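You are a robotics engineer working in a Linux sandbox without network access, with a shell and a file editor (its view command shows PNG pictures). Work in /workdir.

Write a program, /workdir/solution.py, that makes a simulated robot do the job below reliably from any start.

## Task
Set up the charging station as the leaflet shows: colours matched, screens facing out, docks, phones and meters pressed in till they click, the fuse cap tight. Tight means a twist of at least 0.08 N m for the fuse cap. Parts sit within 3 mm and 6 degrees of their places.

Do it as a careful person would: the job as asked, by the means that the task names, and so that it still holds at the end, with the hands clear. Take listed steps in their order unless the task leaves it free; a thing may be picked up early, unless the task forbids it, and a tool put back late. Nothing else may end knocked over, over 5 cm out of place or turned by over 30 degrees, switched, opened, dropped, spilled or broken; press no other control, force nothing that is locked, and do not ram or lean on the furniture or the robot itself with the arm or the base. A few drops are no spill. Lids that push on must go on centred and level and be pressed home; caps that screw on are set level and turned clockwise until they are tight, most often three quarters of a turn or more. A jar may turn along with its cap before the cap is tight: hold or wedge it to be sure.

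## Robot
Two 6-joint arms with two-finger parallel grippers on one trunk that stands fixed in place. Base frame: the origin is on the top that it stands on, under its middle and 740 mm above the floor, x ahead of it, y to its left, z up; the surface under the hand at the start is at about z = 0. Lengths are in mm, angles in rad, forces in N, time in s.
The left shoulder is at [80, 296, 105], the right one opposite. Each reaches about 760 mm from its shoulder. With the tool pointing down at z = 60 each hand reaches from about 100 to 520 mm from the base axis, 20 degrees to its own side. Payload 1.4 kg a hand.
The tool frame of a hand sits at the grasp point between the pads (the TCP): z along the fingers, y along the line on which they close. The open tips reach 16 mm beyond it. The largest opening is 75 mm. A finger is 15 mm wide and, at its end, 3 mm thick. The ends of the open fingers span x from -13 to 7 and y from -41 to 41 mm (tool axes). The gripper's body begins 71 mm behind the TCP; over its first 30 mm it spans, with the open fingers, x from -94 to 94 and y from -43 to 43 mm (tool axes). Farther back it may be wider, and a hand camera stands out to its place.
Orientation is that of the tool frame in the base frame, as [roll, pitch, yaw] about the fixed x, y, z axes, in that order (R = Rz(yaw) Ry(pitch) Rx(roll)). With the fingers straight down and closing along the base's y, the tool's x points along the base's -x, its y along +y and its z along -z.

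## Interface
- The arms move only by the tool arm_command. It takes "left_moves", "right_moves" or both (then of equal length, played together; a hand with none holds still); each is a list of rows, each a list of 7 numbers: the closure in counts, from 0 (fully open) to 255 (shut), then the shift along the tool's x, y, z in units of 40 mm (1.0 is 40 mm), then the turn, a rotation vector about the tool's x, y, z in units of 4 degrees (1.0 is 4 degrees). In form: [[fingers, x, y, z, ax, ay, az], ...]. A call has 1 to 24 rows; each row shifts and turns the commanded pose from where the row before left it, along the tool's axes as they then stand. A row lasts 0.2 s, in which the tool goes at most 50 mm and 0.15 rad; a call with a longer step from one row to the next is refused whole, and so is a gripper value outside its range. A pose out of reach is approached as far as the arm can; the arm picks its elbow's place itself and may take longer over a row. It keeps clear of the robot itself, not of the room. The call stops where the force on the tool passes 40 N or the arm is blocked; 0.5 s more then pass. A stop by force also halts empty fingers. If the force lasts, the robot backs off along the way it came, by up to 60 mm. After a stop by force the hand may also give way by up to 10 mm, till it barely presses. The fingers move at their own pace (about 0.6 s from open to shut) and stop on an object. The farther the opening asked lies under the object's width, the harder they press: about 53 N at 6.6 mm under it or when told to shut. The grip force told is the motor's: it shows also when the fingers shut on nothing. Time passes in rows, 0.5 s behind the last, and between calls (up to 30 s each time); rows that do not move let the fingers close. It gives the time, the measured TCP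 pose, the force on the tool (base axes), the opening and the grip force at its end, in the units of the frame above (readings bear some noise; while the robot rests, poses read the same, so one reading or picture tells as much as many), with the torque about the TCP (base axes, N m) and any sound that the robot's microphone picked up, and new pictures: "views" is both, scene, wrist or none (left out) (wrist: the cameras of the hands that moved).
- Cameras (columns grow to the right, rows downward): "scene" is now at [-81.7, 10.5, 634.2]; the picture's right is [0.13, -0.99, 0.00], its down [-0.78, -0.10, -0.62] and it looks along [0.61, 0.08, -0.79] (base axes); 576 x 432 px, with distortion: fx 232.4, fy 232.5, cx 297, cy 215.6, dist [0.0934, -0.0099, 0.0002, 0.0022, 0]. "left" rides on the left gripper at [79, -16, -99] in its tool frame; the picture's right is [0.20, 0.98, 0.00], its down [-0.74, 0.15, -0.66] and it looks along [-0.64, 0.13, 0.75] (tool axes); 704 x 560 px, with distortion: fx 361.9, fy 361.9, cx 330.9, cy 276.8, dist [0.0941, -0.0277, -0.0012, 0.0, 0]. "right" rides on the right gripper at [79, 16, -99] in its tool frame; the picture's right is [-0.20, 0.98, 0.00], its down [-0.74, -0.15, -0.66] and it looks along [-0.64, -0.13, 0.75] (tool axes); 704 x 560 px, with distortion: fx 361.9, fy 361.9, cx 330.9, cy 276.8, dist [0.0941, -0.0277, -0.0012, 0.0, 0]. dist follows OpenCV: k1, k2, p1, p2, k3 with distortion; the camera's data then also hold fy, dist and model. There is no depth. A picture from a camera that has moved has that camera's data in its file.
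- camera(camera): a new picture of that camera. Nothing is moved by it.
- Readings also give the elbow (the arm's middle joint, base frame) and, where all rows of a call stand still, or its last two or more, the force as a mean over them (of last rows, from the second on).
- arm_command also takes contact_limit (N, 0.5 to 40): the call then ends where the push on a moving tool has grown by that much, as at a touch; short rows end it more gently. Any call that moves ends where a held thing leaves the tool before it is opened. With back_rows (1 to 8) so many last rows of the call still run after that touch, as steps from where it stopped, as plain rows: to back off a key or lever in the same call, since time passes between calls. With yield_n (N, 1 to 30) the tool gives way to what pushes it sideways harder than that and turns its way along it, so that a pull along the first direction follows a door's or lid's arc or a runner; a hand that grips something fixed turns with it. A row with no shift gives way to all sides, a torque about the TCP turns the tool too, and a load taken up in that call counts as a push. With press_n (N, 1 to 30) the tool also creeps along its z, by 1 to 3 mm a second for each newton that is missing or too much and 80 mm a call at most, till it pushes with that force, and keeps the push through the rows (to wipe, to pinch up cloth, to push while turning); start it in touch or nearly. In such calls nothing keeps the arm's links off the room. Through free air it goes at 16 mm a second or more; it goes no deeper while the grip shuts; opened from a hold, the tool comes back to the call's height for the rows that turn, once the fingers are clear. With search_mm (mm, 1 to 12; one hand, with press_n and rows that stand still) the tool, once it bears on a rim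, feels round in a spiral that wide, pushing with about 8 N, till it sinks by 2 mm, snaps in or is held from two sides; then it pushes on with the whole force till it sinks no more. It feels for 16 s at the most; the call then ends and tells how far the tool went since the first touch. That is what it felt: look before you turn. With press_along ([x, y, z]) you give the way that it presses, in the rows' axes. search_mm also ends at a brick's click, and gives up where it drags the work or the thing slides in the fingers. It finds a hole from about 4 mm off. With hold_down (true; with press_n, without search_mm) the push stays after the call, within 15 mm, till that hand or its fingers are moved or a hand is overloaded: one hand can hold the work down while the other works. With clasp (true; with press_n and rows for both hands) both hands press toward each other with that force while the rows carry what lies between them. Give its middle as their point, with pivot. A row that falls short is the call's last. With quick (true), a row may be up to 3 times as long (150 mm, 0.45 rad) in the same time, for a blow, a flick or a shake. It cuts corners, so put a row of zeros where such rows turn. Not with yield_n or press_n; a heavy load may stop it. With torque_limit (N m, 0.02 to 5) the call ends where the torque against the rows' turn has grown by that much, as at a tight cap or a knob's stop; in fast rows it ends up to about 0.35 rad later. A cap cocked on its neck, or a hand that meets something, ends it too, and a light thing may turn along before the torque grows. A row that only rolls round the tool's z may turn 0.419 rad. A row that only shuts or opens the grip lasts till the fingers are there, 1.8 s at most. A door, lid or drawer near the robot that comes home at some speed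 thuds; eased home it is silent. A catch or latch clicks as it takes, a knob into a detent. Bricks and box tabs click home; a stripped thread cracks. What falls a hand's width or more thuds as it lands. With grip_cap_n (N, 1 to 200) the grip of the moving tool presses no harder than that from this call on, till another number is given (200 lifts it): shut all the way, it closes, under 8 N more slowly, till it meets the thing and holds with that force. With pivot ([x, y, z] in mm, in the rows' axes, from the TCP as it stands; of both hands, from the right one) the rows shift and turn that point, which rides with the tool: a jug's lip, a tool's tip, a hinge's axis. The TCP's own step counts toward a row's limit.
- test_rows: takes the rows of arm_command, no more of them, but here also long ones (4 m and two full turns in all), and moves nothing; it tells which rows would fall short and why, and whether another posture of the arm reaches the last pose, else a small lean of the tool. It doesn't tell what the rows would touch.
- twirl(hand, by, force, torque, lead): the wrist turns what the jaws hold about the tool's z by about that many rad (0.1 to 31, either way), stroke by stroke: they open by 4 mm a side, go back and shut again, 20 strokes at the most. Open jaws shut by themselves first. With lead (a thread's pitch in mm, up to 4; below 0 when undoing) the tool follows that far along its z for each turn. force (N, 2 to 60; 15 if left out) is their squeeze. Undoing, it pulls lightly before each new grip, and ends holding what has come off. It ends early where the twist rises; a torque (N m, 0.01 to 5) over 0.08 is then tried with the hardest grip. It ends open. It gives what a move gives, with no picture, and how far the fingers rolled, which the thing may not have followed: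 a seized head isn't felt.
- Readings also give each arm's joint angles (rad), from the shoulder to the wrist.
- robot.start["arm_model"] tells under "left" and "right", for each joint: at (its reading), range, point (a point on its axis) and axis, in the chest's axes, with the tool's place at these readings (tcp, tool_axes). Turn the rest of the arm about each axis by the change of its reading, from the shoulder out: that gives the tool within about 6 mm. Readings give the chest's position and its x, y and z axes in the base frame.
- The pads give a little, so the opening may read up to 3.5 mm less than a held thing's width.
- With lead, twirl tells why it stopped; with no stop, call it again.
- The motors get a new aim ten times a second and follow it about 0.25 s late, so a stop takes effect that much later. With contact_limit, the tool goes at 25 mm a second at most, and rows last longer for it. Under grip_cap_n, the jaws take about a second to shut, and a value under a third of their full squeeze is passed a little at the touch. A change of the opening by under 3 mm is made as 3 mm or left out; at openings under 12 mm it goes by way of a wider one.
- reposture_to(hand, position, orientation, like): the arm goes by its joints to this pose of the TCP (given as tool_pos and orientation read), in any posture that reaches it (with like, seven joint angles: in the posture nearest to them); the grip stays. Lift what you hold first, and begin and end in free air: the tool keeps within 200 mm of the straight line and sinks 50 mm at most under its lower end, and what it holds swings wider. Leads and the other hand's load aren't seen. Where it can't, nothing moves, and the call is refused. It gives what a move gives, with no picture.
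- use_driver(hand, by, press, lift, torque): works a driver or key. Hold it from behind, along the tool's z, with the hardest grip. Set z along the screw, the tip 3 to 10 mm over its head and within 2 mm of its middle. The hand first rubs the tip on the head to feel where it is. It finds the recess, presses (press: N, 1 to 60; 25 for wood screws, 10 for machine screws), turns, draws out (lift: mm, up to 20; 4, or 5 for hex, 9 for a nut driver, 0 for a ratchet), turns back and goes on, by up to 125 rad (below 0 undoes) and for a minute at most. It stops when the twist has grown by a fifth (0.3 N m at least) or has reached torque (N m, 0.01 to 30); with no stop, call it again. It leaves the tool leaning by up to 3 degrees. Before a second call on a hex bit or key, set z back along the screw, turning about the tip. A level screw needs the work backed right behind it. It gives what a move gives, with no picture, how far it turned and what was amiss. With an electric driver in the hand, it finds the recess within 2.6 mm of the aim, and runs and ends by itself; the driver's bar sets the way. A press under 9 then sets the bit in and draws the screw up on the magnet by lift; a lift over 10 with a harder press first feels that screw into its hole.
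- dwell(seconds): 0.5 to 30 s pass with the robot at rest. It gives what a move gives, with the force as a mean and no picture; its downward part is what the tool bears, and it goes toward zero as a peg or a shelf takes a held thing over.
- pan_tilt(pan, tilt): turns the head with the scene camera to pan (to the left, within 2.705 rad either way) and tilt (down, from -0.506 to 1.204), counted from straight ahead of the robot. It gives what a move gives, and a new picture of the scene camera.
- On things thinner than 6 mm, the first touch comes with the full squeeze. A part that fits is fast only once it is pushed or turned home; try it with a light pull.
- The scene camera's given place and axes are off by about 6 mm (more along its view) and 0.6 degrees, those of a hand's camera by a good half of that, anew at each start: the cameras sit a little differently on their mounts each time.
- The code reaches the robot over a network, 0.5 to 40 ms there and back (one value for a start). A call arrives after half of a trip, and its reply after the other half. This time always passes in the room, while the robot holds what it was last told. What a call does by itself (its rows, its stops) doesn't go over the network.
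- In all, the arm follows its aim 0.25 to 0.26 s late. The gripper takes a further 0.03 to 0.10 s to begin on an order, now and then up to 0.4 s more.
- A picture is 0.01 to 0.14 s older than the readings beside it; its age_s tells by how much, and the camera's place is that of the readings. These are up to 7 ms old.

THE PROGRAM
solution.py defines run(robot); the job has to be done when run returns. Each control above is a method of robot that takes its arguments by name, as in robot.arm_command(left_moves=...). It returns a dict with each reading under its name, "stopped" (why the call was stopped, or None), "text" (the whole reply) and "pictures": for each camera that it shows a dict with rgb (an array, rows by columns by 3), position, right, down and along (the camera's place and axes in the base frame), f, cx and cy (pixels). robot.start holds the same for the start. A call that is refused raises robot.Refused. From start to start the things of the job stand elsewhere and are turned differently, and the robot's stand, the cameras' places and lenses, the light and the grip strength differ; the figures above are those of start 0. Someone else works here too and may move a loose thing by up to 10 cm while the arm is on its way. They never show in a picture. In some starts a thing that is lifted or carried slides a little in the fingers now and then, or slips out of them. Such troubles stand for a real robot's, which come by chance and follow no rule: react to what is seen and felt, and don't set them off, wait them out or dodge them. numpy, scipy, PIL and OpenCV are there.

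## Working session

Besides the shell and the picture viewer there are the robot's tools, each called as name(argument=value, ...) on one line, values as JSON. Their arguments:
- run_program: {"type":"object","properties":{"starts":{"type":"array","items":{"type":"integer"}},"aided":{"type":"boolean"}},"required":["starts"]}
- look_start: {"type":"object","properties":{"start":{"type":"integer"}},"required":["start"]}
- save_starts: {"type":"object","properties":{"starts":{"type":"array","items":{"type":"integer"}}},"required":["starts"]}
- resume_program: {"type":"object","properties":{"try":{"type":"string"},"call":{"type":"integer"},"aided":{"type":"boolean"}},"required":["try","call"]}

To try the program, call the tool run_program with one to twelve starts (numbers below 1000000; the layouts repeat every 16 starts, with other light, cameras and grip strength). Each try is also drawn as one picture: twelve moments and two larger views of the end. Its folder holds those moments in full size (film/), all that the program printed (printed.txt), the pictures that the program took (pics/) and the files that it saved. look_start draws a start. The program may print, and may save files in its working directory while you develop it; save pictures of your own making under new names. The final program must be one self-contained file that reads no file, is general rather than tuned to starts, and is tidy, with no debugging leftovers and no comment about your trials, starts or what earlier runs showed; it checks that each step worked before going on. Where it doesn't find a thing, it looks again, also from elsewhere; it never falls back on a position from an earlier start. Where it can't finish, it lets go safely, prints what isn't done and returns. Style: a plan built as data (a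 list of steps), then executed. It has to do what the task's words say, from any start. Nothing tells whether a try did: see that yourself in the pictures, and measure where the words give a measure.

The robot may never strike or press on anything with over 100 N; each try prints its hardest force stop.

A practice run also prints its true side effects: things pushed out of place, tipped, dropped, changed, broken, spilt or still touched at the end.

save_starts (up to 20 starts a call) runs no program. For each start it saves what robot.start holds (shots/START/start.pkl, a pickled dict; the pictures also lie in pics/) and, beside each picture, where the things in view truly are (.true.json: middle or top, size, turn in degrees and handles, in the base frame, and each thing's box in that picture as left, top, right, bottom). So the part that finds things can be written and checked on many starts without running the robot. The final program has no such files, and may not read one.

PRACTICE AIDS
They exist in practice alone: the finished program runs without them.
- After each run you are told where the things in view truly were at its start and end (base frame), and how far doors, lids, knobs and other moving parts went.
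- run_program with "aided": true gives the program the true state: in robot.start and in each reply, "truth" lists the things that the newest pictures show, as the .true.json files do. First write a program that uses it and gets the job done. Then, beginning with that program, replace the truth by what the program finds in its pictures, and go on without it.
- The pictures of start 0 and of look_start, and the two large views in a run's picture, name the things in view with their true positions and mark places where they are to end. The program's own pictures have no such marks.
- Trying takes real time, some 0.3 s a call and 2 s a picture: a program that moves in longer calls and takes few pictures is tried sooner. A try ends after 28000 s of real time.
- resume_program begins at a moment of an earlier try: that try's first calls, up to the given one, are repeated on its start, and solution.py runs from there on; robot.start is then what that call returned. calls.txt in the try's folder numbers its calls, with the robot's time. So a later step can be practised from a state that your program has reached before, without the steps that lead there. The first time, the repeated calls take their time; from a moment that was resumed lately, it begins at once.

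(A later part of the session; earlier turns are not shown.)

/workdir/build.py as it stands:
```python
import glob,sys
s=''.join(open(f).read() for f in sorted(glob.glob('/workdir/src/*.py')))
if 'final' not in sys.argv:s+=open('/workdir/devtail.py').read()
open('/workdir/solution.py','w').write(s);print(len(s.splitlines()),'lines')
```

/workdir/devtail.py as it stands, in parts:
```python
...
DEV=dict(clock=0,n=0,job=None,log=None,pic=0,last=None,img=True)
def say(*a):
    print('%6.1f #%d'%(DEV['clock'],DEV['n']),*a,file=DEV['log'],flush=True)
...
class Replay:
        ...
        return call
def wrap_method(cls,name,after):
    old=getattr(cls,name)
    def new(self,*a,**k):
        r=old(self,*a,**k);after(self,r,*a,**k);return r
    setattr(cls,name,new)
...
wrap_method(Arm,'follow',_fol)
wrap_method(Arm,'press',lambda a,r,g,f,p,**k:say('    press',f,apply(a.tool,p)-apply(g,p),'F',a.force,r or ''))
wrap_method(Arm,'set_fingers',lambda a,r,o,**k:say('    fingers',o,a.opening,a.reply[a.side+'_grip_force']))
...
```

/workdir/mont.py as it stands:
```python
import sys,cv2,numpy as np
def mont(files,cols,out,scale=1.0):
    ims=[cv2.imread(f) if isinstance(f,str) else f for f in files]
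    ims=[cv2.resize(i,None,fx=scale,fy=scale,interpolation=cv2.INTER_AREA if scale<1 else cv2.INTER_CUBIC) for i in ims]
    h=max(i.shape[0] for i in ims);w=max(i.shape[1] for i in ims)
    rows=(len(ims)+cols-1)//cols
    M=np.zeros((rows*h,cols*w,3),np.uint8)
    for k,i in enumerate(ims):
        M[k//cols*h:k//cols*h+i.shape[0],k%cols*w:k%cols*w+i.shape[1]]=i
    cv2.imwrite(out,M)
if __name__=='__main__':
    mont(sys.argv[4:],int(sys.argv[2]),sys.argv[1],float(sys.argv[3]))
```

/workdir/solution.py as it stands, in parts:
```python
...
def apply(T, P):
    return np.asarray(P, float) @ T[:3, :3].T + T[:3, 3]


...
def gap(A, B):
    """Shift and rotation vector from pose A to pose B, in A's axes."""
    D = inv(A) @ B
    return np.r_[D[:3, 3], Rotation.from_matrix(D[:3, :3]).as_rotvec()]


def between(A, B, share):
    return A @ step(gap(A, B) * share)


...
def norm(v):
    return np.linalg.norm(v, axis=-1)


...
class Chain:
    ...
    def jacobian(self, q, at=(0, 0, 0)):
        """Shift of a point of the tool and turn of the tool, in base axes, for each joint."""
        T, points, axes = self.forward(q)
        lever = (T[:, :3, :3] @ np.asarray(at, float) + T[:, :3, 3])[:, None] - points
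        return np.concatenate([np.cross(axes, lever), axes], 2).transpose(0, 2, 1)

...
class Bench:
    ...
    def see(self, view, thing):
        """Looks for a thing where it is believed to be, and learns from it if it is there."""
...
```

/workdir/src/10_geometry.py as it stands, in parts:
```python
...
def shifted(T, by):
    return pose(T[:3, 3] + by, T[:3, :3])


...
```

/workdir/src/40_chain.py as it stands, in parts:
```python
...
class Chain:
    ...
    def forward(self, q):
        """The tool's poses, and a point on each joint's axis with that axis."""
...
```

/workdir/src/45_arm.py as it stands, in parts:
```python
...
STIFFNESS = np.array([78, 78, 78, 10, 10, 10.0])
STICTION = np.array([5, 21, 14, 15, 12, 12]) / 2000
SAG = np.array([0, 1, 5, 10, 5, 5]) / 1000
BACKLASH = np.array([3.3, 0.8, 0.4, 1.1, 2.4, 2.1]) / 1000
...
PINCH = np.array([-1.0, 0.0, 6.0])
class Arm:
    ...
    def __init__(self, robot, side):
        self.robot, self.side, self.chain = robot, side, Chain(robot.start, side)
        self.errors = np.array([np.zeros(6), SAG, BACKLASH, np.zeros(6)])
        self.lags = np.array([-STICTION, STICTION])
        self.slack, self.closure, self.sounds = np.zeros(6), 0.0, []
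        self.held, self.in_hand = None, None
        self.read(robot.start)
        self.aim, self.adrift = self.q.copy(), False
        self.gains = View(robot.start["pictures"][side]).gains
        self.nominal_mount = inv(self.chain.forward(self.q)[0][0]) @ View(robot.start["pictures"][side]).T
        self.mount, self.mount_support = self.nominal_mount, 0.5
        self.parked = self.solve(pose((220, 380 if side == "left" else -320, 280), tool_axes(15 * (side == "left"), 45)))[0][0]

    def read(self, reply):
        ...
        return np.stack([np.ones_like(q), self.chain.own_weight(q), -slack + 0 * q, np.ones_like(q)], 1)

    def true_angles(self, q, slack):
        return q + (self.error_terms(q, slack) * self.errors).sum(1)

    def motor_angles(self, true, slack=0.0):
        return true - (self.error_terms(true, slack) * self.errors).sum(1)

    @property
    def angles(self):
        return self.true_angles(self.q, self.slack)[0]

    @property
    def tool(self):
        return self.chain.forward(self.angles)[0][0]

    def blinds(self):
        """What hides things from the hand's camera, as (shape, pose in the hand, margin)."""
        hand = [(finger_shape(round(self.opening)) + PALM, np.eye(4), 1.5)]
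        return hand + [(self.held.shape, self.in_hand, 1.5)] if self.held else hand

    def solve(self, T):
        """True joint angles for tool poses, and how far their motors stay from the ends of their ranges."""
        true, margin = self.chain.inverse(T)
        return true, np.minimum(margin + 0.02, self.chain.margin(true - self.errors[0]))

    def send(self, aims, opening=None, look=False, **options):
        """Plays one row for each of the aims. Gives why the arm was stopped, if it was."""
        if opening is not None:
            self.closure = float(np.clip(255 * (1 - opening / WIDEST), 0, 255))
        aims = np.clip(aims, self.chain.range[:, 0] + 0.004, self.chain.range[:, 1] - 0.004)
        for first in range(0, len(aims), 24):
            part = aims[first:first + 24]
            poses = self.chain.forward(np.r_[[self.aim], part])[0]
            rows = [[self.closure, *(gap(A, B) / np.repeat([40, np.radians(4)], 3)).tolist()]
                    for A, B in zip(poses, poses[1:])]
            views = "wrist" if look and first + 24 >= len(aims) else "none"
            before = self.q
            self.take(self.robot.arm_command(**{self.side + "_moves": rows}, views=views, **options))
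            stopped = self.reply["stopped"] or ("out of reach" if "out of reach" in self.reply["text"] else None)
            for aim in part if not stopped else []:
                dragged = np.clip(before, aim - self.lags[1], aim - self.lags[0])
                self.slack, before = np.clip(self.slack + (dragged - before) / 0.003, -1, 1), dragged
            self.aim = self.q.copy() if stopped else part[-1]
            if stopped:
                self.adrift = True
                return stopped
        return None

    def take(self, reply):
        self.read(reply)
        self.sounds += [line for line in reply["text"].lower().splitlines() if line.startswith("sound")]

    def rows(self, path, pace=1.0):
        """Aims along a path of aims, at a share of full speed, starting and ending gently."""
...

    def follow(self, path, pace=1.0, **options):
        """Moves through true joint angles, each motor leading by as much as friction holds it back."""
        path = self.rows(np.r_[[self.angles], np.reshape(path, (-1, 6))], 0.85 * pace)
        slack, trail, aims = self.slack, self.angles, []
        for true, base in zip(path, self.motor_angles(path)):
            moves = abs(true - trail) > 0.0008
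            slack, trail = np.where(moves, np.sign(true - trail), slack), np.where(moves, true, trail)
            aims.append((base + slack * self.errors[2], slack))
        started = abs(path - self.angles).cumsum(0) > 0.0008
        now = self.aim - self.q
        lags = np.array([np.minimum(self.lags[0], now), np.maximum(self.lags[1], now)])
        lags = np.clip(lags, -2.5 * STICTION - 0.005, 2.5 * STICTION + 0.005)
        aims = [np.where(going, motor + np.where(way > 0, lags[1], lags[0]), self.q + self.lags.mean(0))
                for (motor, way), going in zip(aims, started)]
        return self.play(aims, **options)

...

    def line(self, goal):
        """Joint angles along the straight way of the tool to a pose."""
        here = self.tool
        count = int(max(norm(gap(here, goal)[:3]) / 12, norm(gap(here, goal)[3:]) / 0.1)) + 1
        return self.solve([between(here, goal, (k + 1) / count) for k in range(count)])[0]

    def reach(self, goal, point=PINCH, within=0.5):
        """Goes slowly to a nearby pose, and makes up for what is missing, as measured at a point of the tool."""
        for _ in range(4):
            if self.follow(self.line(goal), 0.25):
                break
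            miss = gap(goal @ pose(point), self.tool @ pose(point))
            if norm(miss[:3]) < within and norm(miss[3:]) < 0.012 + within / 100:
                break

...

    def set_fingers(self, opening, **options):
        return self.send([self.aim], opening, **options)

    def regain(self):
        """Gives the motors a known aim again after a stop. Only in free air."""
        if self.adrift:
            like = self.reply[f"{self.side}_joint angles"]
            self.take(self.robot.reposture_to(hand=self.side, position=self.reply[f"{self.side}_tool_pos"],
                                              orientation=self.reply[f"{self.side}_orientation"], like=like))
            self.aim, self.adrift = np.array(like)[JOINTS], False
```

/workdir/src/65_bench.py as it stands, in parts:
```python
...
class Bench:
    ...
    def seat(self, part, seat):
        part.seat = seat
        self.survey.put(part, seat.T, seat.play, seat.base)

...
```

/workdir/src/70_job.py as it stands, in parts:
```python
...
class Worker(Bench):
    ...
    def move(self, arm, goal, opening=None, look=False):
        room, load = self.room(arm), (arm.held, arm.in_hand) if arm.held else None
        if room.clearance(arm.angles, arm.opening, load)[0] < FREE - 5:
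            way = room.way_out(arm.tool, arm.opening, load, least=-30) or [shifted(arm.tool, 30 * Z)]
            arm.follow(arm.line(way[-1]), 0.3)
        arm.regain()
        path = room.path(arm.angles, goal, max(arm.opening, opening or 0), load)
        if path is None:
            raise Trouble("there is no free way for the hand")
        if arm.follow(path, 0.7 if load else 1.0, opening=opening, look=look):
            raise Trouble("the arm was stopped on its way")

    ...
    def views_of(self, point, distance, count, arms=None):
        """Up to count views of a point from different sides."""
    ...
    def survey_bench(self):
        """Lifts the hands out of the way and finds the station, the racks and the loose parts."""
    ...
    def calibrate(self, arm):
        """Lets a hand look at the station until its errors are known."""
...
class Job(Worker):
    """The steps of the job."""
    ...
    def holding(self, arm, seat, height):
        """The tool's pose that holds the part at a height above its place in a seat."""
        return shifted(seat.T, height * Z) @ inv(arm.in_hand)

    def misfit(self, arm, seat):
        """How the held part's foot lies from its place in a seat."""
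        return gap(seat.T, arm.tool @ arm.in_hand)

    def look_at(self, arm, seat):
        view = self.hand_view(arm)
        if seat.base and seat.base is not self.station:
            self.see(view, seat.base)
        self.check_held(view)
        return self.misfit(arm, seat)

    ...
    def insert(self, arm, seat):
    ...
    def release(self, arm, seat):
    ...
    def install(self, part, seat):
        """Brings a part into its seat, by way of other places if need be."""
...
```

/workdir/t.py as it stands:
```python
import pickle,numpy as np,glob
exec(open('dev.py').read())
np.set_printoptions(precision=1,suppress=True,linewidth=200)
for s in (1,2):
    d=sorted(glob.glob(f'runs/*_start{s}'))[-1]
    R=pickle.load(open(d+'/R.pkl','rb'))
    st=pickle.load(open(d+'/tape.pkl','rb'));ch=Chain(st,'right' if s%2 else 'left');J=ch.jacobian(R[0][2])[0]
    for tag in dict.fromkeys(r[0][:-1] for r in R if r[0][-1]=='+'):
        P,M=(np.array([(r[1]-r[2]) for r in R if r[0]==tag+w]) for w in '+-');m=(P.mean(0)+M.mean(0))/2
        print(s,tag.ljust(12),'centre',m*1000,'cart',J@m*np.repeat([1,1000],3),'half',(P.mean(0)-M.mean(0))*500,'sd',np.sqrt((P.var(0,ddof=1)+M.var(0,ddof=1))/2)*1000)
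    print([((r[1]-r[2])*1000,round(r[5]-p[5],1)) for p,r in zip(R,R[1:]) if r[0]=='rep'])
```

run_program(starts=[1,2], aided=true)

```text
start 1: the program ran to its end; ended at 161 s after 78 calls; force stops 0; side effects: none; picture: runs/012_start1/film.png
truly, at the start (base frame, mm): back rest middle [374.0, -277.0, 51.0], turned -103.0 degrees; back rest middle [417.0, -286.0, 51.0], turned -103.0 degrees; back rest middle [460.0, -296.0, 51.0], turned -103.0 degrees; back rest middle [503.0, -306.0, 51.0], turned -103.0 degrees; red dock middle [316.0, 146.0, 15.0], turned -64.0 degrees; red phone middle [418.0, 257.0, 70.0], turned -93.0 degrees; plug-in meter middle [290.0, -149.0, 41.0], turned -86.0 degrees; yellow dock middle [382.0, 362.0, 15.0], turned -93.0 degrees; yellow phone middle [522.0, 252.0, 70.0], turned -93.0 degrees; plug-in meter middle [293.0, -197.0, 41.0], turned -86.0 degrees; green dock middle [128.0, 36.0, 13.0], turned -55.0 degrees; green phone middle [366.0, 260.0, 70.0], turned -93.0 degrees; plug-in meter middle [296.0, -245.0, 41.0], turned -86.0 degrees; blue dock middle [210.0, 80.0, 15.0], turned -118.0 degrees; blue phone middle [470.0, 255.0, 70.0], turned -93.0 degrees; plug-in meter middle [299.0, -293.0, 41.0], turned -86.0 degrees
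truly, at the end (base frame, mm): back rest middle [374.0, -277.0, 51.0], turned -103.0 degrees; back rest middle [417.0, -286.0, 51.0], turned -103.0 degrees; back rest middle [460.0, -296.0, 51.0], turned -103.0 degrees; back rest middle [503.0, -306.0, 51.0], turned -103.0 degrees; red dock middle [316.0, 146.0, 15.0], turned -64.0 degrees; red phone middle [418.0, 257.0, 70.0], turned -93.0 degrees; plug-in meter middle [290.0, -149.0, 41.0], turned -86.0 degrees; yellow dock middle [382.0, 362.0, 15.0], turned -93.0 degrees; yellow phone middle [522.0, 252.0, 70.0], turned -93.0 degrees; plug-in meter middle [293.0, -197.0, 41.0], turned -86.0 degrees; green dock middle [128.0, 36.0, 13.0], turned -55.0 degrees; green phone middle [366.0, 260.0, 70.0], turned -93.0 degrees; plug-in meter middle [296.0, -245.0, 41.0], turned -86.0 degrees; blue dock middle [210.0, 80.0, 15.0], turned -118.0 degrees; blue phone middle [470.0, 255.0, 70.0], turned -93.0 degrees; plug-in meter middle [299.0, -293.0, 41.0], turned -86.0 degrees
clock 161 calls 78 cpu 0

start 2: the program ran to its end; ended at 162 s after 78 calls; force stops 0; side effects: none; picture: runs/012_start2/film.png
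truly, at the start (base frame, mm): back rest middle [341.0, -222.0, 51.0], turned -105.0 degrees; back rest middle [384.0, -233.0, 51.0], turned -105.0 degrees; back rest middle [426.0, -244.0, 51.0], turned -105.0 degrees; back rest middle [469.0, -255.0, 51.0], turned -105.0 degrees; fuse middle [211.0, -220.0, 24.0], turned -77.0 degrees; red dock middle [275.0, -136.0, 15.0], turned -139.0 degrees; red phone middle [432.0, 392.0, 70.0], turned -78.0 degrees; plug-in meter middle [167.0, -33.0, 41.0], turned -77.0 degrees; yellow dock middle [317.0, 302.0, 15.0], turned -75.0 degrees; yellow phone middle [533.0, 414.0, 70.0], turned -78.0 degrees; plug-in meter middle [178.0, -80.0, 41.0], turned -77.0 degrees; green dock middle [159.0, 158.0, 15.0], turned -7.0 degrees; green phone middle [381.0, 381.0, 70.0], turned -78.0 degrees; plug-in meter middle [189.0, -126.0, 41.0], turned -77.0 degrees; blue dock middle [99.0, 143.0, 13.0], turned 158.0 degrees; blue phone middle [482.0, 403.0, 70.0], turned -78.0 degrees
truly, at the end (base frame, mm): back rest middle [341.0, -222.0, 51.0], turned -105.0 degrees; back rest middle [384.0, -233.0, 51.0], turned -105.0 degrees; back rest middle [426.0, -244.0, 51.0], turned -105.0 degrees; back rest middle [469.0, -255.0, 51.0], turned -105.0 degrees; fuse middle [211.0, -220.0, 24.0], turned -77.0 degrees; red dock middle [275.0, -136.0, 15.0], turned -139.0 degrees; red phone middle [432.0, 392.0, 70.0], turned -78.0 degrees; plug-in meter middle [167.0, -33.0, 41.0], turned -77.0 degrees; yellow dock middle [317.0, 302.0, 15.0], turned -75.0 degrees; yellow phone middle [533.0, 414.0, 70.0], turned -78.0 degrees; plug-in meter middle [178.0, -80.0, 41.0], turned -77.0 degrees; green dock middle [159.0, 158.0, 15.0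], turned -7.0 degrees; green phone middle [381.0, 381.0, 70.0], turned -78.0 degrees; plug-in meter middle [189.0, -126.0, 41.0], turned -77.0 degrees; blue dock middle [99.0, 143.0, 13.0], turned 158.0 degrees; blue phone middle [482.0, 403.0, 70.0], turned -78.0 degrees
clock 162 calls 78 cpu 0
```

```bash
cd /workdir && python t.py
```

```text
1 base         centre [-1.8 -4.7  1.5 -1.8 -1.8 -2. ] cart [ 0.1 -0.6  1.5  3.3 -2.9  0.7] half [  4.7  21.7  10.9 -11.2  12.2   9.2] sd [1.2 3.4 4.  3.5 1.7 1.5]
1 afterzero    centre [-1.2 -6.4  3.1 -1.8  1.  -0.1] cart [-0.1 -0.9  1.7  2.5 -4.6 -1.5] half [  5.1  21.4  10.6 -11.   12.5   8.8] sd [2.9 1.8 3.4 1.1 3.7 4. ]
1 afterzero24  centre [-3.5 -6.4  0.9  0.2 -0.7 -1. ] cart [ 0.2 -1.6  2.2  3.3 -3.8 -2.3] half [ 5.2 24.9  7.5 -7.9 13.1 10.9] sd [0.5 5.  7.  5.  2.7 4. ]
1 afterloop    centre [-4.3 -6.   3.9  0.7 -2.  -2. ] cart [-0.2 -2.1  1.1  1.2  0.  -1.7] half [ 7.  23.7  8.9 -8.4 14.5 12.4] sd [1.1 2.3 4.  2.8 1.8 1.5]
1 afterreset0  centre [-0.5 -2.1 -4.9  1.4  0.8  0.6] cart [ 0.5 -0.   2.3  3.3 -4.8 -1.3] half [ 6.3 21.9  8.6 -8.3 13.2 10.4] sd [0.8 0.7 3.1 2.1 2.3 4.5]
1 afterreset1  centre [-1.3 -1.5 -3.8  0.6 -0.2  0.7] cart [ 0.6 -0.1  1.8  3.5 -3.5 -1.9] half [ 6.  20.9  7.8 -7.6 13.7  9.5] sd [2.1 5.7 7.7 7.  2.7 5.6]
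1 afterreset2  centre [-0.  -2.3  0.8 -1.7  1.6 -0.7] cart [ 0.2 -0.2  0.8  0.5 -3.4 -0.1] half [ 5.4 22.9  7.2 -7.6 13.2 11.2] sd [2.4 3.1 2.6 1.  3.6 2.2]
[(array([ -1.3,  -5.6, -11.7,  10.2,  -0.6,  -0.5]), 0.7), (array([ 0.1, -4.5, -8.4,  5.2, -0.3, -0.8]), 0.8), (array([  1.8,   0.6, -14. ,  11.8,   4.8,   4.2]), 0.7)]
2 base         centre [-0.7 -7.9  2.  -3.9 -0.9 -1.7] cart [-0.   0.2  2.5 -4.3 -8.5 -1.3] half [  7.4  20.7  12.6 -10.1  12.3  10.7] sd [1.  1.3 2.7 2.5 1.9 1.9]
2 afterzero    centre [ 1.4 -8.9  3.8 -2.7  1.8  1. ] cart [-0.8  0.1  2.2 -2.6 -7.6  0.3] half [  7.6  17.9  13.7 -11.8  13.2  10.6] sd [1.8 3.2 1.3 1.6 3.2 3. ]
2 afterzero24  centre [  3.2 -13.3   7.1  -3.9   2.7   1.5] cart [ -1.6  -0.1   2.8  -3.3 -10.   -0.6] half [ 7.1 21.1 12.6 -9.9 12.8 12.8] sd [1.4 2.6 2.5 3.7 2.9 2.8]
2 afterloop    centre [  2.4 -18.5  13.5  -8.1  -0.3   0.7] cart [ -2.2   0.    2.8  -6.5 -11.5  -2. ] half [  7.7  20.9  12.3 -11.   12.4   9.6] sd [1.  1.7 1.8 1.7 2.6 1.2]
2 afterreset0  centre [ 0.7 -2.5 -0.7 -0.9 -0.  -1.7] cart [ 0.  -0.2  1.2 -1.  -3.6 -2.2] half [  6.1  19.6  12.1 -10.3   9.9  10.3] sd [2.8 3.7 5.5 3.  3.2 2. ]
2 afterreset1  centre [-1.  -2.4 -0.6 -2.2  0.2 -1.5] cart [ 0.5  0.3  1.2 -1.4 -4.7 -0.2] half [  7.1  17.9  12.4 -10.6  12.9  10.8] sd [1.9 5.  1.  3.  4.5 3. ]
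2 afterreset2  centre [-0.1 -4.1  1.3 -3.1  0.1 -1.3] cart [ 0.2  0.   1.3 -1.9 -5.3 -1. ] half [  6.4  17.8  13.6 -12.2  10.9  10.2] sd [1.7 1.2 1.9 1.5 3.4 0.2]
[(array([  3.8, -22.1,   8.4,  -1.4,   1.8,  -0.2]), 0.8), (array([ 1.7, -9.1, -5.4,  9.2, -0.1,  1.1]), 0.8), (array([ 0.7, -8. , -7.2,  7.8,  2.8,  2.1]), 0.7)]
```

```bash
cd /workdir
python - <<'EOF'
s=open('/workdir/devtail.py').read()
s=s.replace('''def wrap_method(''','''class Resumed(Exception):pass
class Switch:
    def __init__(s,d,n,live):s.rep=Replay(d);s.start=s.rep.start;s.n=n;s.live=live;s.Refused=live.Refused
    def __getattr__(s,name):
        s.n-=1
        if s.n==-1:raise Resumed
        return getattr(s.rep if s.n>=0 else s.live,name)
def wrap_method(''',1)
s=s.replace("if l.startswith","if l.startswith")
open('/workdir/devtail.py','w').write(s)
s=open('/workdir/src/45_arm.py').read()
s=s.replace('line.startswith("sound")','line.startswith("heard")')
open('/workdir/src/45_arm.py','w').write(s)
EOF
ls runs/008_start5 runs/008_start2; sed -n '1,3p;90,94p' runs/008_start5/calls.txt | cut -c1-200; grep -E "ROUTE|held|miss|Trouble" runs/008_start2/log.txt | cut -c1-170 | head -30
```

```text
runs/008_start2:
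calls.txt
dbg
film
film.png
log.txt
pics
printed.txt
solution.py
tape.pkl

runs/008_start5:
calls.txt
dbg
film
film.png
log.txt
pics
printed.txt
solution.py
tape.pkl
1 3.4 s arm_command
2 6.6 s arm_command
3 7.8 s pan_tilt
90 120.2 s arm_command
91 121.1 s arm_command
92 121.2 s camera
93 122.2 s arm_command
94 123.2 s arm_command
  27.9 #8 ROUTE fuse [ 218.48 -222.74    7.17] 14 [('right', 't16 z27 w6', array([396.01, -88.16]))]
  38.2 #13    held True 16 0.88 [ 3.54 -0.86  2.19 -0.38 -2.71 -0.25] sd [1.6  0.79 2.4  2.13 5.16 2.81]
  42.7 #15    held True 15 0.93 [ 0.15 -0.23 -0.07 -0.13 -0.24 -0.05] sd [0.75 0.36 0.92 1.05 1.66 1.48]
  42.7 #15   miss [ 0.71  0.62 34.12  0.18 -0.91  0.01] depth 12.5 F [-2.7 -1.3 -0.9]
  46.0 #19    held True 16 0.75 [-0.29  0.22 -0.18  0.31  0.16 -0.05] sd [0.76 0.37 0.92 1.06 1.69 1.47]
  46.0 #19   miss [ 0.88 -0.32 18.39  0.2   0.14  0.03] depth 12.5 F [-2.  -1.8 -1.4]
  50.0 #24    held True 16 0.81 [-0.18  0.12  0.22  0.31  0.08 -0.01] sd [0.75 0.36 0.9  1.03 1.66 1.47]
  50.0 #24   miss [-0.45  1.14 17.04  0.34  0.1   0.04] depth 12.5 F [ 0.1 -0.7 -1.6]
  54.0 #29    held True 16 0.94 [-0.18  0.01  0.23  0.11  0.22 -0.  ] sd [0.75 0.37 0.92 1.08 1.68 1.47]
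  54.0 #29   miss [-0.91  0.41 14.17  0.19  0.38  0.03] depth 12.5 F [-0.8 -1.5 -1.1]
  57.9 #34    held True 16 0.81 [-0.19  0.16  0.19  0.28  0.2   0.  ] sd [0.76 0.37 0.89 1.04 1.68 1.47]
  57.9 #34   miss [-0.17  0.1  15.98  0.19  0.11 -0.01] depth 12.5 F [2.3 1.6 1.2]
  61.0 #37    held False 0 0.00 [0. 0. 0. 0. 0. 0.] sd [5.08 1.85 4.01 2.86 7.75 2.95]
    self.check_held(view)
  File "solution.py", line 1626, in check_held
    raise Trouble(f"the {view.arm.held.name} does not show in the hand")
<run_path>.Trouble: the fuse does not show in the hand
```

```bash
cd /workdir && cat > exp.py <<'EOF'
def experiment(robot,n):
    j=DEV['job']=Job(Switch('/workdir/runs/008_start5',92,robot));DEV['img']=False
    try:
        j.survey_bench()
        for a in j.arms:j.calibrate(a)
        j.install(j.meters[0],j.seats['meter','red'])
    except Resumed:pass
    DEV['img']=True;say('RESUMED')
    a=j.arms[1];seat=j.seats['meter','red'];r=a.robot
    def reset():
        T=a.chain.forward(a.q)[0][0]
        a.aim=a.q.copy();a.take(r.reposture_to(hand=a.side,position=T[:3,3].tolist(),orientation=Rotation.from_matrix(T[:3,:3]).as_euler('xyz').tolist(),like=np.insert(a.q,2,0).tolist()))
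    half=np.array([6,20,12,11,12.5,10.5])/1000
    for off in ((0,0),(2.5,0),(-2.5,0),(0,2.5),(2,-2)):
        say('OFFSET',off)
        a.lags=np.array([-half,half]);reset()
        a.follow(a.line(j.holding(a,seat,seat.depth+15)),.2,free=False)
        a.follow(a.line(shifted(j.holding(a,seat,seat.depth+2),(*off,0))),.1,free=False,look=True);j.look_at(a,seat)
        a.take(r.arm_command(right_moves=[[a.closure,0,0,0,0,0,0]]*4,press_n=8,search_mm=4,press_along=(-a.tool[2,:3]).tolist(),views='wrist'));j.look_at(a,seat)
        a.take(r.dwell(seconds=.5));say('dwell',a.force,j.misfit(a,seat)[:3])
        reset();j.look_at(a,seat)
EOF
python build.py
```

```text
1785 lines
```

resume_program(try="008_start5", call=92, aided=true)

```text
start 5: the program ran to its end; ended at 261 s after 35 calls; force stops 0; side effects: soak meter is still touched; picture: runs/013_start5/film.png
truly, at the start (base frame, mm): back rest middle [419.0, -289.0, 51.0], turned -88.0 degrees; back rest middle [463.0, -288.0, 51.0], turned -88.0 degrees; back rest middle [507.0, -286.0, 51.0], turned -88.0 degrees; back rest middle [551.0, -285.0, 51.0], turned -88.0 degrees; red dock middle [157.0, 0.0, 13.0], turned 86.0 degrees; red phone middle [432.0, 302.0, 70.0], turned -92.0 degrees; plug-in meter middle [319.0, -106.0, 41.0], turned -112.0 degrees; yellow dock middle [121.0, 197.0, 13.0], turned 54.0 degrees; yellow phone middle [535.0, 299.0, 70.0], turned -92.0 degrees; plug-in meter middle [301.0, -150.0, 41.0], turned -112.0 degrees; green dock middle [312.0, 180.0, 15.0], turned -134.0 degrees; green phone middle [379.0, 303.0, 70.0], turned -92.0 degrees; plug-in meter middle [282.0, -195.0, 41.0], turned -112.0 degrees; blue dock middle [243.0, 160.0, 15.0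], turned -82.0 degrees; blue phone middle [483.0, 300.0, 70.0], turned -92.0 degrees; plug-in meter middle [264.0, -239.0, 41.0], turned -112.0 degrees
truly, at the end (base frame, mm): back rest middle [419.0, -289.0, 51.0], turned -88.0 degrees; back rest middle [463.0, -288.0, 51.0], turned -88.0 degrees; back rest middle [507.0, -286.0, 51.0], turned -88.0 degrees; back rest middle [551.0, -285.0, 51.0], turned -88.0 degrees; red dock middle [157.0, 0.0, 13.0], turned 86.0 degrees; red phone middle [432.0, 302.0, 70.0], turned -92.0 degrees; plug-in meter middle [390.0, 158.0, 67.0], turned -88.0 degrees; yellow dock middle [121.0, 197.0, 13.0], turned 54.0 degrees; yellow phone middle [535.0, 299.0, 70.0], turned -92.0 degrees; green dock middle [312.0, 180.0, 15.0], turned -134.0 degrees; green phone middle [379.0, 303.0, 70.0], turned -92.0 degrees; blue dock middle [243.0, 160.0, 15.0], turned -82.0 degrees; blue phone middle [483.0, 300.0, 70.0], turned -92.0 degrees; phone holder middle [457.0, 301.0, 17.0], turned -92.0 degrees; leaflet middle [651.0, 16.0, 133.0], turned -90.0 degrees; thumb nut middle [258.0, 630.0, 10.0], turned -90.0 degrees
clock 261 calls 35 cpu 11
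```

```bash
cd /workdir && d=$(ls -d runs/* | tail -1); echo $d; sed -n '/RESUMED/,$p' $d/log.txt | grep -v "fit st" | grep -v " held T"| cut -c1-260
```

```text
runs/013_start5
   0.0 #0 RESUMED
   0.0 #0 OFFSET (0, 0)
 131.8 #2     move r 0.2 err [ 0.43 -0.84 -0.22] dq [-1. -5.  9. -5. -0. -2.] lag [ -5.  25. -21.  16.  13.  13.] 
 133.7 #3     move r 0.1 err [-0.89 -1.84 -2.64] dq [1. 0. 9. 2. 3. 4.] lag [  5. -20.   3. -13.  10.   9.] 
 133.7 #3   miss [-0.84 -1.97 11.15 -0.44 -0.   -0.36] depth 12 F [2.3 6.  0.9]
 152.2 #4    TEXT arm_command None ['the right tool went since the first touch: [1.0, 0.6, -0.1]']
 152.2 #4   miss [ 1.33  2.24 11.47  4.   -2.9   0.83] depth 12 F [-5.8 -4.3  6.4]
 153.4 #5 dwell [-5.7 -5.1  6. ] [ 1.39  2.46 11.54]
 154.2 #7   miss [ 1.32  2.32 11.55  4.17 -2.94  0.52] depth 12 F [ 0.3 -0.2  0.3]
 154.2 #7 OFFSET (2.5, 0)
 158.5 #9     move r 0.2 err [-0.76 -0.51 -0.45] dq [  1. -14.  29. -16.   1.  -1.] lag [ -7.  34. -41.  28. -14.  11.] 
 160.0 #10     move r 0.1 err [-1.78 -2.74 -1.57] dq [ 1. -0.  4.  7. -0. -9.] lag [ -8. -20.   8. -18. -13.  -2.] 
 160.0 #10   miss [ 1.98 -4.38 11.27 -0.92  0.61 -0.03] depth 12 F [0.1 6.2 2.8]
 178.3 #11    TEXT arm_command None ['the right tool went since the first touch: [-0.2, 0.3, -0.4]']
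 178.3 #11   miss [ 4.9  -0.16 11.46  3.72 -3.5   1.19] depth 12 F [-3.5  2.2  9.7]
 179.5 #12 dwell [-3.9  2.5 11. ] [ 5.03  0.11 11.47]
 180.2 #14   miss [ 4.9  -0.1  11.53  3.7  -3.58  1.33] depth 12 F [0.2 0.9 1.8]
 180.2 #14 OFFSET (-2.5, 0)
 184.7 #16     move r 0.2 err [ 0.36 -0.75 -0.32] dq [-2. -3.  5. -2. -2.  0.] lag [ -4.  23. -17.  13. -11.  10.] 
 186.8 #17     move r 0.1 err [ 0.1  -2.05 -2.08] dq [ -1.  10. -13.  15.   3.   2.] lag [  7. -30.  25. -26.  10.   8.] 
 186.8 #17   miss [-2.63 -3.43 11.21 -0.9   0.48 -0.39] depth 12 F [2.1 6.4 1.8]
 205.3 #18    TEXT arm_command None ['the right tool went since the first touch: [0.0, 0.4, -0.3]']
 205.3 #18   miss [-0.91 -0.08 11.25  2.67 -2.93  1.82] depth 12 F [-6.   1.9 11.8]
 206.5 #19 dwell [-4.8  0.  11.4] [-0.94 -0.15 11.29]
 207.2 #21   miss [-0.94 -0.03 11.3   2.51 -2.95  2.09] depth 12 F [0.8 1.8 2.4]
 207.2 #21 OFFSET (0, 2.5)
 211.5 #23     move r 0.2 err [-0.31 -0.16 -0.79] dq [-0. -1.  5. -2. -1. -0.] lag [ -6.  21. -17.  13. -11.  11.] 
 213.1 #24     move r 0.1 err [-0.98 -0.77  0.66] dq [ 1.  2. -8. 11. -0.  3.] lag [  5. -22.  20. -22.  14.   8.] 
 213.1 #24   miss [ 3.81 -0.73 13.74  0.02 -2.2  -0.88] depth 12 F [2.4 2.6 0.1]
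 231.5 #25    TEXT arm_command None ['the right tool went since the first touch: [0.2, 0.5, -0.7]']
 231.5 #25   miss [ 5.35  5.43 11.8   6.24 -6.09 -0.13] depth 12 F [-3.9  2.2 11.1]
 232.7 #26 dwell [-3.5  1.4 10.8] [ 5.27  5.39 11.98]
 233.5 #28   miss [ 5.39  5.46 11.81  6.01 -6.2   0.15] depth 12 F [ 0.2  0.2 -0.5]
 233.5 #28 OFFSET (2, -2)
 238.5 #30     move r 0.2 err [-0.2   0.6  -0.79] dq [  0.  -7.  16. -11.  -2.   3.] lag [ -6.  27. -28.  22. -11.   8.] 
 240.6 #31     move r 0.1 err [-1.37  0.18 -1.78] dq [ 2.  3. -0.  1. -1. -6.] lag [ -8. -23.  12. -11. -11.  -5.] 
 240.6 #31   miss [ 1.28 -3.42 11.44 -0.57  1.01  0.09] depth 12 F [1.1 5.1 1.6]
 259.1 #32    TEXT arm_command None ['the right tool went since the first touch: [-0.1, 0.4, -0.3]']
 259.1 #32   miss [ 3.91 -0.68 11.34  2.47 -1.88  1.4 ] depth 12 F [-4.9  0.5 12. ]
 260.4 #33 dwell [-5.8  0.6 11.4] [ 3.95 -0.87 11.33]
 261.1 #35   miss [ 6.92 -0.51 11.56  2.59 -4.49  1.48] depth 12 F [0.8 0.2 1.8]
```

```bash
cd /workdir && ls runs/013_start5/dbg runs/013_start5/pics | head -40 | tr '\n' ' '; python - <<'EOF'
import cv2,glob,numpy as np
f=sorted(glob.glob('/workdir/runs/013_start5/pics/*right.png'));print(f)
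im=cv2.imread('/workdir/runs/013_start5/dbg/0018.jpg');print(im.shape)
cv2.imwrite('/workdir/v/a.png',im)
EOF
```

```text
runs/013_start5/dbg: 0000.jpg 0003.jpg 0004.jpg 0007.jpg 0010.jpg 0011.jpg 0014.jpg 0017.jpg 0018.jpg 0021.jpg 0024.jpg 0025.jpg 0028.jpg 0031.jpg 0032.jpg 0035.jpg  runs/013_start5/pics: 112_right.json 112_right.png 116_right.json 116_right.png 117_right.json 117_right.png 121_right.json 121_right.png 124_right.json 124_right.png 125_right.json 125_right.png 129_right.json 129_right.png 132_right.json 132_right.png 133_right.json 133_right.png 137_right.json 137_right.png 140_right.json ['/workdir/runs/013_start5/pics/112_right.png', '/workdir/runs/013_start5/pics/116_right.png', '/workdir/runs/013_start5/pics/117_right.png', '/workdir/runs/013_start5/pics/121_right.png', '/workdir/runs/013_start5/pics/124_right.png', '/workdir/runs/013_start5/pics/125_right.png', '/workdir/runs/013_start5/pics/129_right.png', '/workdir/runs/013_start5/pics/132_right.png', '/workdir/runs/013_start5/pics/133_right.png', '/workdir/runs/013_start5/pics/137_right.png', '/workdir/runs/013_start5/pics/140_right.png', '/workdir/runs/013_start5/pics/141_right.png', '/workdir/runs/013_start5/pics/145_right.png', '/workdir/runs/013_start5/pics/148_right.png', '/workdir/runs/013_start5/pics/149_right.png', '/workdir/runs/013_start5/pics/153_right.png']
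(560, 704, 3)
```

View /workdir/v/a.png

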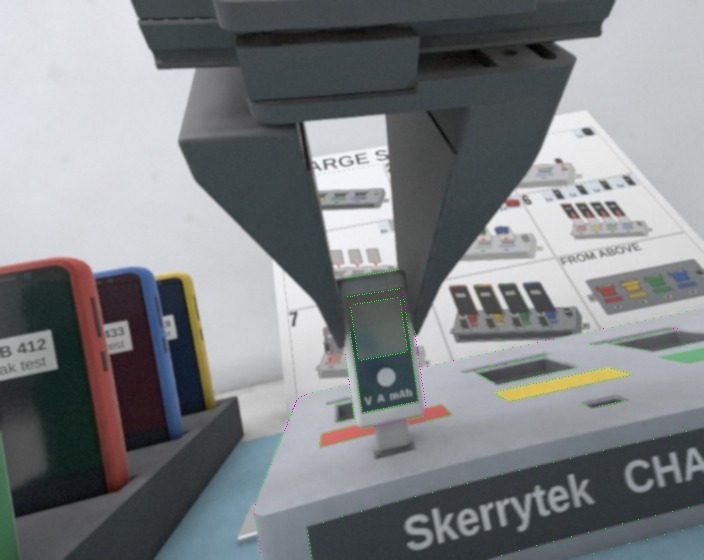

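```bash
cd /workdir && python - <<'EOF'
import cv2,glob,numpy as np
out=[]
for n in ('0003','0004','0018','0032'):
    im=cv2.imread(f'/workdir/runs/013_start5/dbg/{n}.jpg')
    out.append(cv2.resize(im[255:475,325:455],None,fx=3,fy=3,interpolation=cv2.INTER_CUBIC))
cv2.imwrite('/workdir/v/a.png',np.hstack(out))
EOF
cat dev.py
```

```text
import pickle,glob,time,sys,os
for _f in sorted(glob.glob('/workdir/src/*.py')): exec(compile(open(_f).read(),_f,'exec'))
np.set_printoptions(precision=2,suppress=True,linewidth=200)
def show(view,fits=(),crop=None,scale=1,flip=True,pts=(),pad=30,size=None):
    im=(255*np.clip(view.image/1.25,0,1)**.7).astype(np.uint8)[...,::-1]
    if crop is True:
        uv=np.concatenate([f.edges.uv for f in fits if f.count>=6]+[p for p in pts]);lo=np.maximum(uv.min(0)-pad,0).astype(int);hi=np.minimum(uv.max(0)+pad,view.size).astype(int);crop=(*lo,*hi)
    x0,y0,x1,y1=crop or (0,0,*view.size)
    if size:scale=min(size[0]/(x1-x0),size[1]/(y1-y0))
    im=cv2.resize(np.ascontiguousarray(im[y0:y1,x0:x1]),None,fx=scale,fy=scale,interpolation=cv2.INTER_CUBIC)
    def dots(uv,col):
        for u in np.rint((uv-(x0,y0)+.5)*scale-.5).astype(int):
            if 0<=u[0]<im.shape[1] and 0<=u[1]<im.shape[0]:im[u[1]:u[1]+1+(scale>2.5),u[0]:u[0]+1+(scale>2.5)]=col
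    for f in fits:
        if f.count>=6:dots(f.edges.uv[f.found],(0,255,0));dots(f.edges.uv[~f.found],(255,0,255))
    for p in pts:dots(p,(0,255,255))
    return np.ascontiguousarray(im[::-1,::-1]) if flip else im
from mont import mont
from scipy.spatial import cKDTree
def tune(build,P,keys,fits,rounds=4,reach=(4,3,2,2,2,2,2,2),covs=None,pri=3.):
    """refine model parameters P[keys] over fits (each keeps its own pose and prior)"""
    for it in range(rounds):
        sh=build(P);alt=[build({**P,k:P[k]+.05}) for k in keys]
        H=np.eye(len(keys))/pri**2;g=np.zeros(len(keys));rs=[]
        for f in fits:
            f.shape=sh;f.refine(reach[it],reach[it]/3);e=Edges(f.view,sh,f.T,f.others,2.5)
            if e.count<10:continue
            off,tr=e.nearest(reach[it]);w=tr*e.weight**2/(1+(off/(reach[it]/3))**2)**2/.09;D=[]
            for s2 in alt:
                e2=Edges(f.view,s2,f.T,f.others,2.5);dd,ii=cKDTree(np.c_[e2.uv,30*e2.normal]).query(np.c_[e.uv,30*e.normal])
                D.append(np.where(dd<2.5,((e2.uv[ii]-e.uv)*e.normal).sum(1),0)/.05)
            D=np.clip(np.array(D).T,-8,8);C=np.linalg.inv(e.J.T@(w[:,None]*e.J)+f.prior);B=D.T@(w[:,None]*e.J)
            H+=D.T@(w[:,None]*D)-B@C@B.T;g+=D.T@(w*off)-B@C@(e.J.T@(w*off)-f.prior@gap(f.guess,f.T));rs.append(off[tr>.3])
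        d=np.linalg.solve(H,g)
        for k,x in zip(keys,d):P[k]=float(P[k]+x)
    sd=np.sqrt(np.diag(np.linalg.inv(H)))
    print('med|res| %.3f'%np.median(abs(np.concatenate(rs))),'support %.2f'%np.mean([f.support for f in fits]),' '.join(f'{k}={P[k]:.2f}({s:.2f})' for k,s in zip(keys,sd)))
    return P
```

View /workdir/v/a.png

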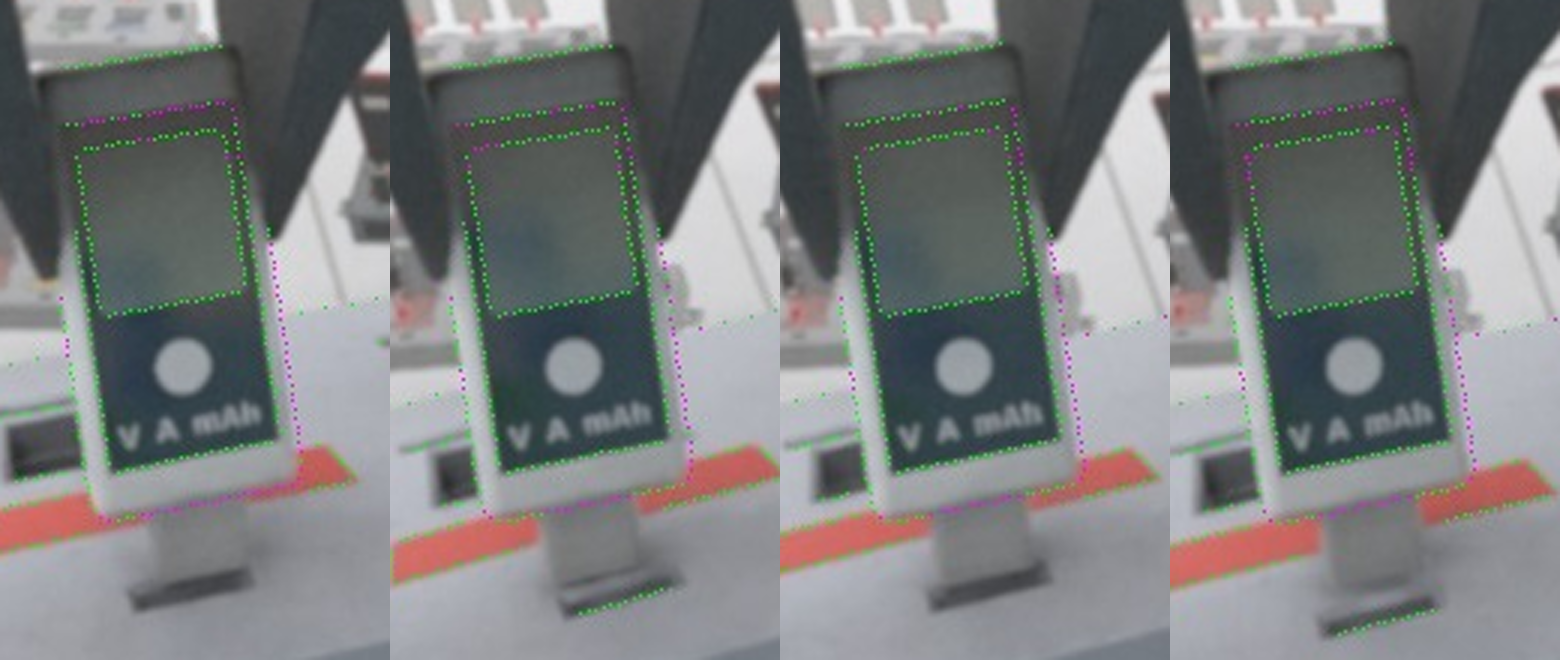

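```bash
cd /workdir && python - <<'EOF'
s=open('src/45_arm.py').read()
s=s.replace("STICTION = np.array([5, 21, 14, 15, 12, 12]) / 2000\n","FRICTION = np.array([6.3, 21, 12, 11, 12.5, 10.5]) / 1000\n")
s=s.replace("        self.lags = np.array([-STICTION, STICTION])\n","")
s=s.replace("np.clip(before, aim - self.lags[1], aim - self.lags[0])","np.clip(before, aim - FRICTION, aim + FRICTION)")
s=s.replace("        self.aim, self.adrift = self.q.copy(), False\n","        self.aim = self.q.copy()\n")
s=s.replace("                self.adrift = True\n","")
a=s.index("    def follow(self");b=s.index("    def line(self")
s=s[:a]+'''    def lead(self, path, push=0.0):
        """Aims for true joint angles. Each motor leads by what friction takes, and by what makes the held part push down."""
        torques = self.chain.jacobian(path, self.foot)[:, 2] * np.reshape(push, (-1, 1)) / -1000
        way, trail, aims = np.zeros(6), self.angles, []
        for true, motor, torque in zip(path, self.motor_angles(path), torques):
            moves = abs(true - trail) > 0.0012
            way, trail = np.where(moves, np.sign(true - trail), way), np.where(moves, true, trail)
            aim = np.where(way, motor + way * (FRICTION + self.errors[2]), self.q + np.tanh(torque / 0.3) * FRICTION)
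            aims.append(aim + (1 / STIFFNESS + self.errors[1]) * torque)
        return np.array(aims)

    def play(self, aims, rest=1, **options):
        """Sends aims, splitting steps that are too long."""
        T = self.chain.forward(np.r_[[self.aim], aims])[0]
        steps = [gap(A, B) for A, B in zip(T, T[1:])]
        counts = [int(max(norm(d[:3]) / 48, norm(d[3:]) / 0.143)) + 1 for d in steps]
        aims = np.concatenate([np.linspace(a, b, n + 1)[1:] for a, b, n in zip([self.aim, *aims], aims, counts)])
        return self.send(np.r_[aims, np.tile(aims[-1], (rest, 1))], **options)

    def follow(self, path, pace=1.0, **options):
        """Moves through true joint angles."""
        return self.play(self.lead(self.rows(np.r_[[self.angles], np.reshape(path, (-1, 6))], 0.85 * pace)), **options)

    def rub(self, poses, push, **options):
        """Moves through tool poses, a row for each, pushing down all the while."""
        return self.play(self.lead(self.solve(poses)[0], push), **options)

'''+s[b:]
a=s.index("    def reach(self");b=s.index("    def set_fingers")
s=s[:a]+'''    def reach(self, goal, within=1.5):
        """Goes slowly to a nearby pose, and once more if the pinch is not there."""
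        for _ in range(2):
            if self.follow(self.line(goal), 0.2) or norm(apply(goal, PINCH) - apply(self.tool, PINCH)) < within:
                break

    def press(self, goal, force, rows=3, **options):
        """Aims at a pose and, beyond it, as far as makes the held part push down with a force."""
        true = self.solve(goal)[0][0]
        torque = self.chain.jacobian(true, self.foot)[0, 2] * force / -1000
        aim = self.motor_angles(true)[0] + (1 / STIFFNESS + self.errors[1]) * torque + np.tanh(torque / 0.3) * FRICTION
        return self.play(np.linspace(self.aim, aim, rows + 1)[1:], **options)

'''+s[b:]
a=s.index("    def regain")
s=s[:a]+'''    def settle(self):
        """Aims the motors where they stand. That ends any push, and the drift that the rows gather."""
        self.aim = self.q.copy()
        T = self.chain.forward(self.aim)[0][0]
        self.take(self.robot.reposture_to(hand=self.side, position=T[:3, 3].tolist(), like=np.insert(self.aim, 2, 0).tolist(),
                                          orientation=Rotation.from_matrix(T[:3, :3]).as_euler("xyz").tolist()))
'''
s=s.replace('''    def blinds(self):''','''    @property
    def foot(self):
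        """The point that pushes, in the tool frame."""
        return self.in_hand[:3, 3] if self.held else PINCH

    def blinds(self):''')
open('src/45_arm.py','w').write(s)
s=open('src/70_job.py').read().replace("arm.regain()","arm.settle()")
open('src/70_job.py','w').write(s)
s=open('devtail.py').read()
s=s.replace("wrap_method(Arm,'press',lambda a,r,g,f,p,**k:say('    press',f,apply(a.tool,p)-apply(g,p),'F',a.force,r or ''))","wrap_method(Arm,'press',lambda a,r,g,f,*x,**k:say('    press',f,apply(a.tool,a.foot)-apply(g,a.foot),'F',a.force,r or ''))\nwrap_method(Arm,'rub',lambda a,r,g,f,**k:say('    rub',apply(a.tool,a.foot)-apply(g[-1],a.foot),'F',a.force,r or ''))")
open('devtail.py','w').write(s)
EOF
cat > exp.py <<'EOF'
def experiment(robot,n):
    import types
    old={};exec(open('/workdir/runs/008_start5/solution.py').read().split('# ---- dev only')[0],old)
    jo=old['Job'](Switch('/workdir/runs/008_start5',92,robot));DEV['img']=False
    try:
        jo.survey_bench()
        for a in jo.arms:jo.calibrate(a)
        jo.install(jo.meters[0],jo.seats['meter','red'])
    except Resumed:pass
    j=jo;j.__class__=Job;j.survey.__class__=Survey
    for a in j.arms:a.__class__=Arm
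    DEV['img']=True;say('RESUMED')
    a=j.arms[1];seat=j.seats['meter','red']
    off=np.array([-4.5,0,0])
    at=lambda h,d=(0,0):shifted(j.holding(a,seat,h),off+np.r_[d,0])
    a.settle();a.follow(a.line(at(seat.depth+15)),.2);a.follow(a.line(at(seat.depth+5)),.1,look=True);j.look_at(a,seat)
    for k in range(4):
        r=1.2+.5*k;t=np.arange(12)*2*np.pi/10
        start=a.tool;down=[between(start,at(seat.depth-1),s) for s in (.3,.6,.85,1)]
        circ=[at(seat.depth-1,r*min(1,(i+1)/2)*np.array([np.cos(x),np.sin(x)])) for i,x in enumerate(t)]
        a.rub(down+circ+[at(seat.depth-1)],[0,0,0,1.5]+[3.5]*13,look=True)
        if j.look_at(a,seat)[2]<seat.depth-2.5:break
    else:return
    off=np.r_[j.misfit(a,seat)[:2],0]
    a.follow(a.line(at(-1)),.08,look=True);j.look_at(a,seat)
    for f in (5,10,14,18,22,26,30):
        a.press(at(0),f)
        if a.sounds:break
    a.press(at(0),0,look=True);j.look_at(a,seat)
    j.release(a,seat)
    V=[]
    for v in j.views_of(apply(seat.T,(0,0,30)),95,7):
        j.see(v,j.meters[0]);V.append(v)
EOF
python build.py
```

```text
1779 lines
```

resume_program(try="008_start5", call=92, aided=true)

```text
start 5: the program ran to its end; ended at 151 s after 7 calls; force stops 0; side effects: soak meter is still touched; picture: runs/014_start5/film.png
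truly, at the start (base frame, mm): back rest middle [419.0, -289.0, 51.0], turned -88.0 degrees; back rest middle [463.0, -288.0, 51.0], turned -88.0 degrees; back rest middle [507.0, -286.0, 51.0], turned -88.0 degrees; back rest middle [551.0, -285.0, 51.0], turned -88.0 degrees; red dock middle [157.0, 0.0, 13.0], turned 86.0 degrees; red phone middle [432.0, 302.0, 70.0], turned -92.0 degrees; plug-in meter middle [319.0, -106.0, 41.0], turned -112.0 degrees; yellow dock middle [121.0, 197.0, 13.0], turned 54.0 degrees; yellow phone middle [535.0, 299.0, 70.0], turned -92.0 degrees; plug-in meter middle [301.0, -150.0, 41.0], turned -112.0 degrees; green dock middle [312.0, 180.0, 15.0], turned -134.0 degrees; green phone middle [379.0, 303.0, 70.0], turned -92.0 degrees; plug-in meter middle [282.0, -195.0, 41.0], turned -112.0 degrees; blue dock middle [243.0, 160.0, 15.0], turned -82.0 degrees; blue phone middle [483.0, 300.0, 70.0], turned -92.0 degrees; plug-in meter middle [264.0, -239.0, 41.0], turned -112.0 degrees
truly, at the end (base frame, mm): back rest middle [419.0, -289.0, 51.0], turned -88.0 degrees; back rest middle [463.0, -288.0, 51.0], turned -88.0 degrees; back rest middle [507.0, -286.0, 51.0], turned -88.0 degrees; back rest middle [551.0, -285.0, 51.0], turned -88.0 degrees; red dock middle [157.0, 0.0, 13.0], turned 86.0 degrees; red phone middle [432.0, 302.0, 70.0], turned -92.0 degrees; plug-in meter middle [381.0, 158.0, 67.0], turned -90.0 degrees; yellow dock middle [121.0, 197.0, 13.0], turned 54.0 degrees; yellow phone middle [535.0, 299.0, 70.0], turned -92.0 degrees; green dock middle [312.0, 180.0, 15.0], turned -134.0 degrees; green phone middle [379.0, 303.0, 70.0], turned -92.0 degrees; blue dock middle [243.0, 160.0, 15.0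], turned -82.0 degrees; blue phone middle [483.0, 300.0, 70.0], turned -92.0 degrees; phone holder middle [457.0, 301.0, 17.0], turned -92.0 degrees; leaflet middle [651.0, 16.0, 133.0], turned -90.0 degrees; thumb nut middle [258.0, 630.0, 10.0], turned -90.0 degrees
clock 151 calls 7 cpu 10
```

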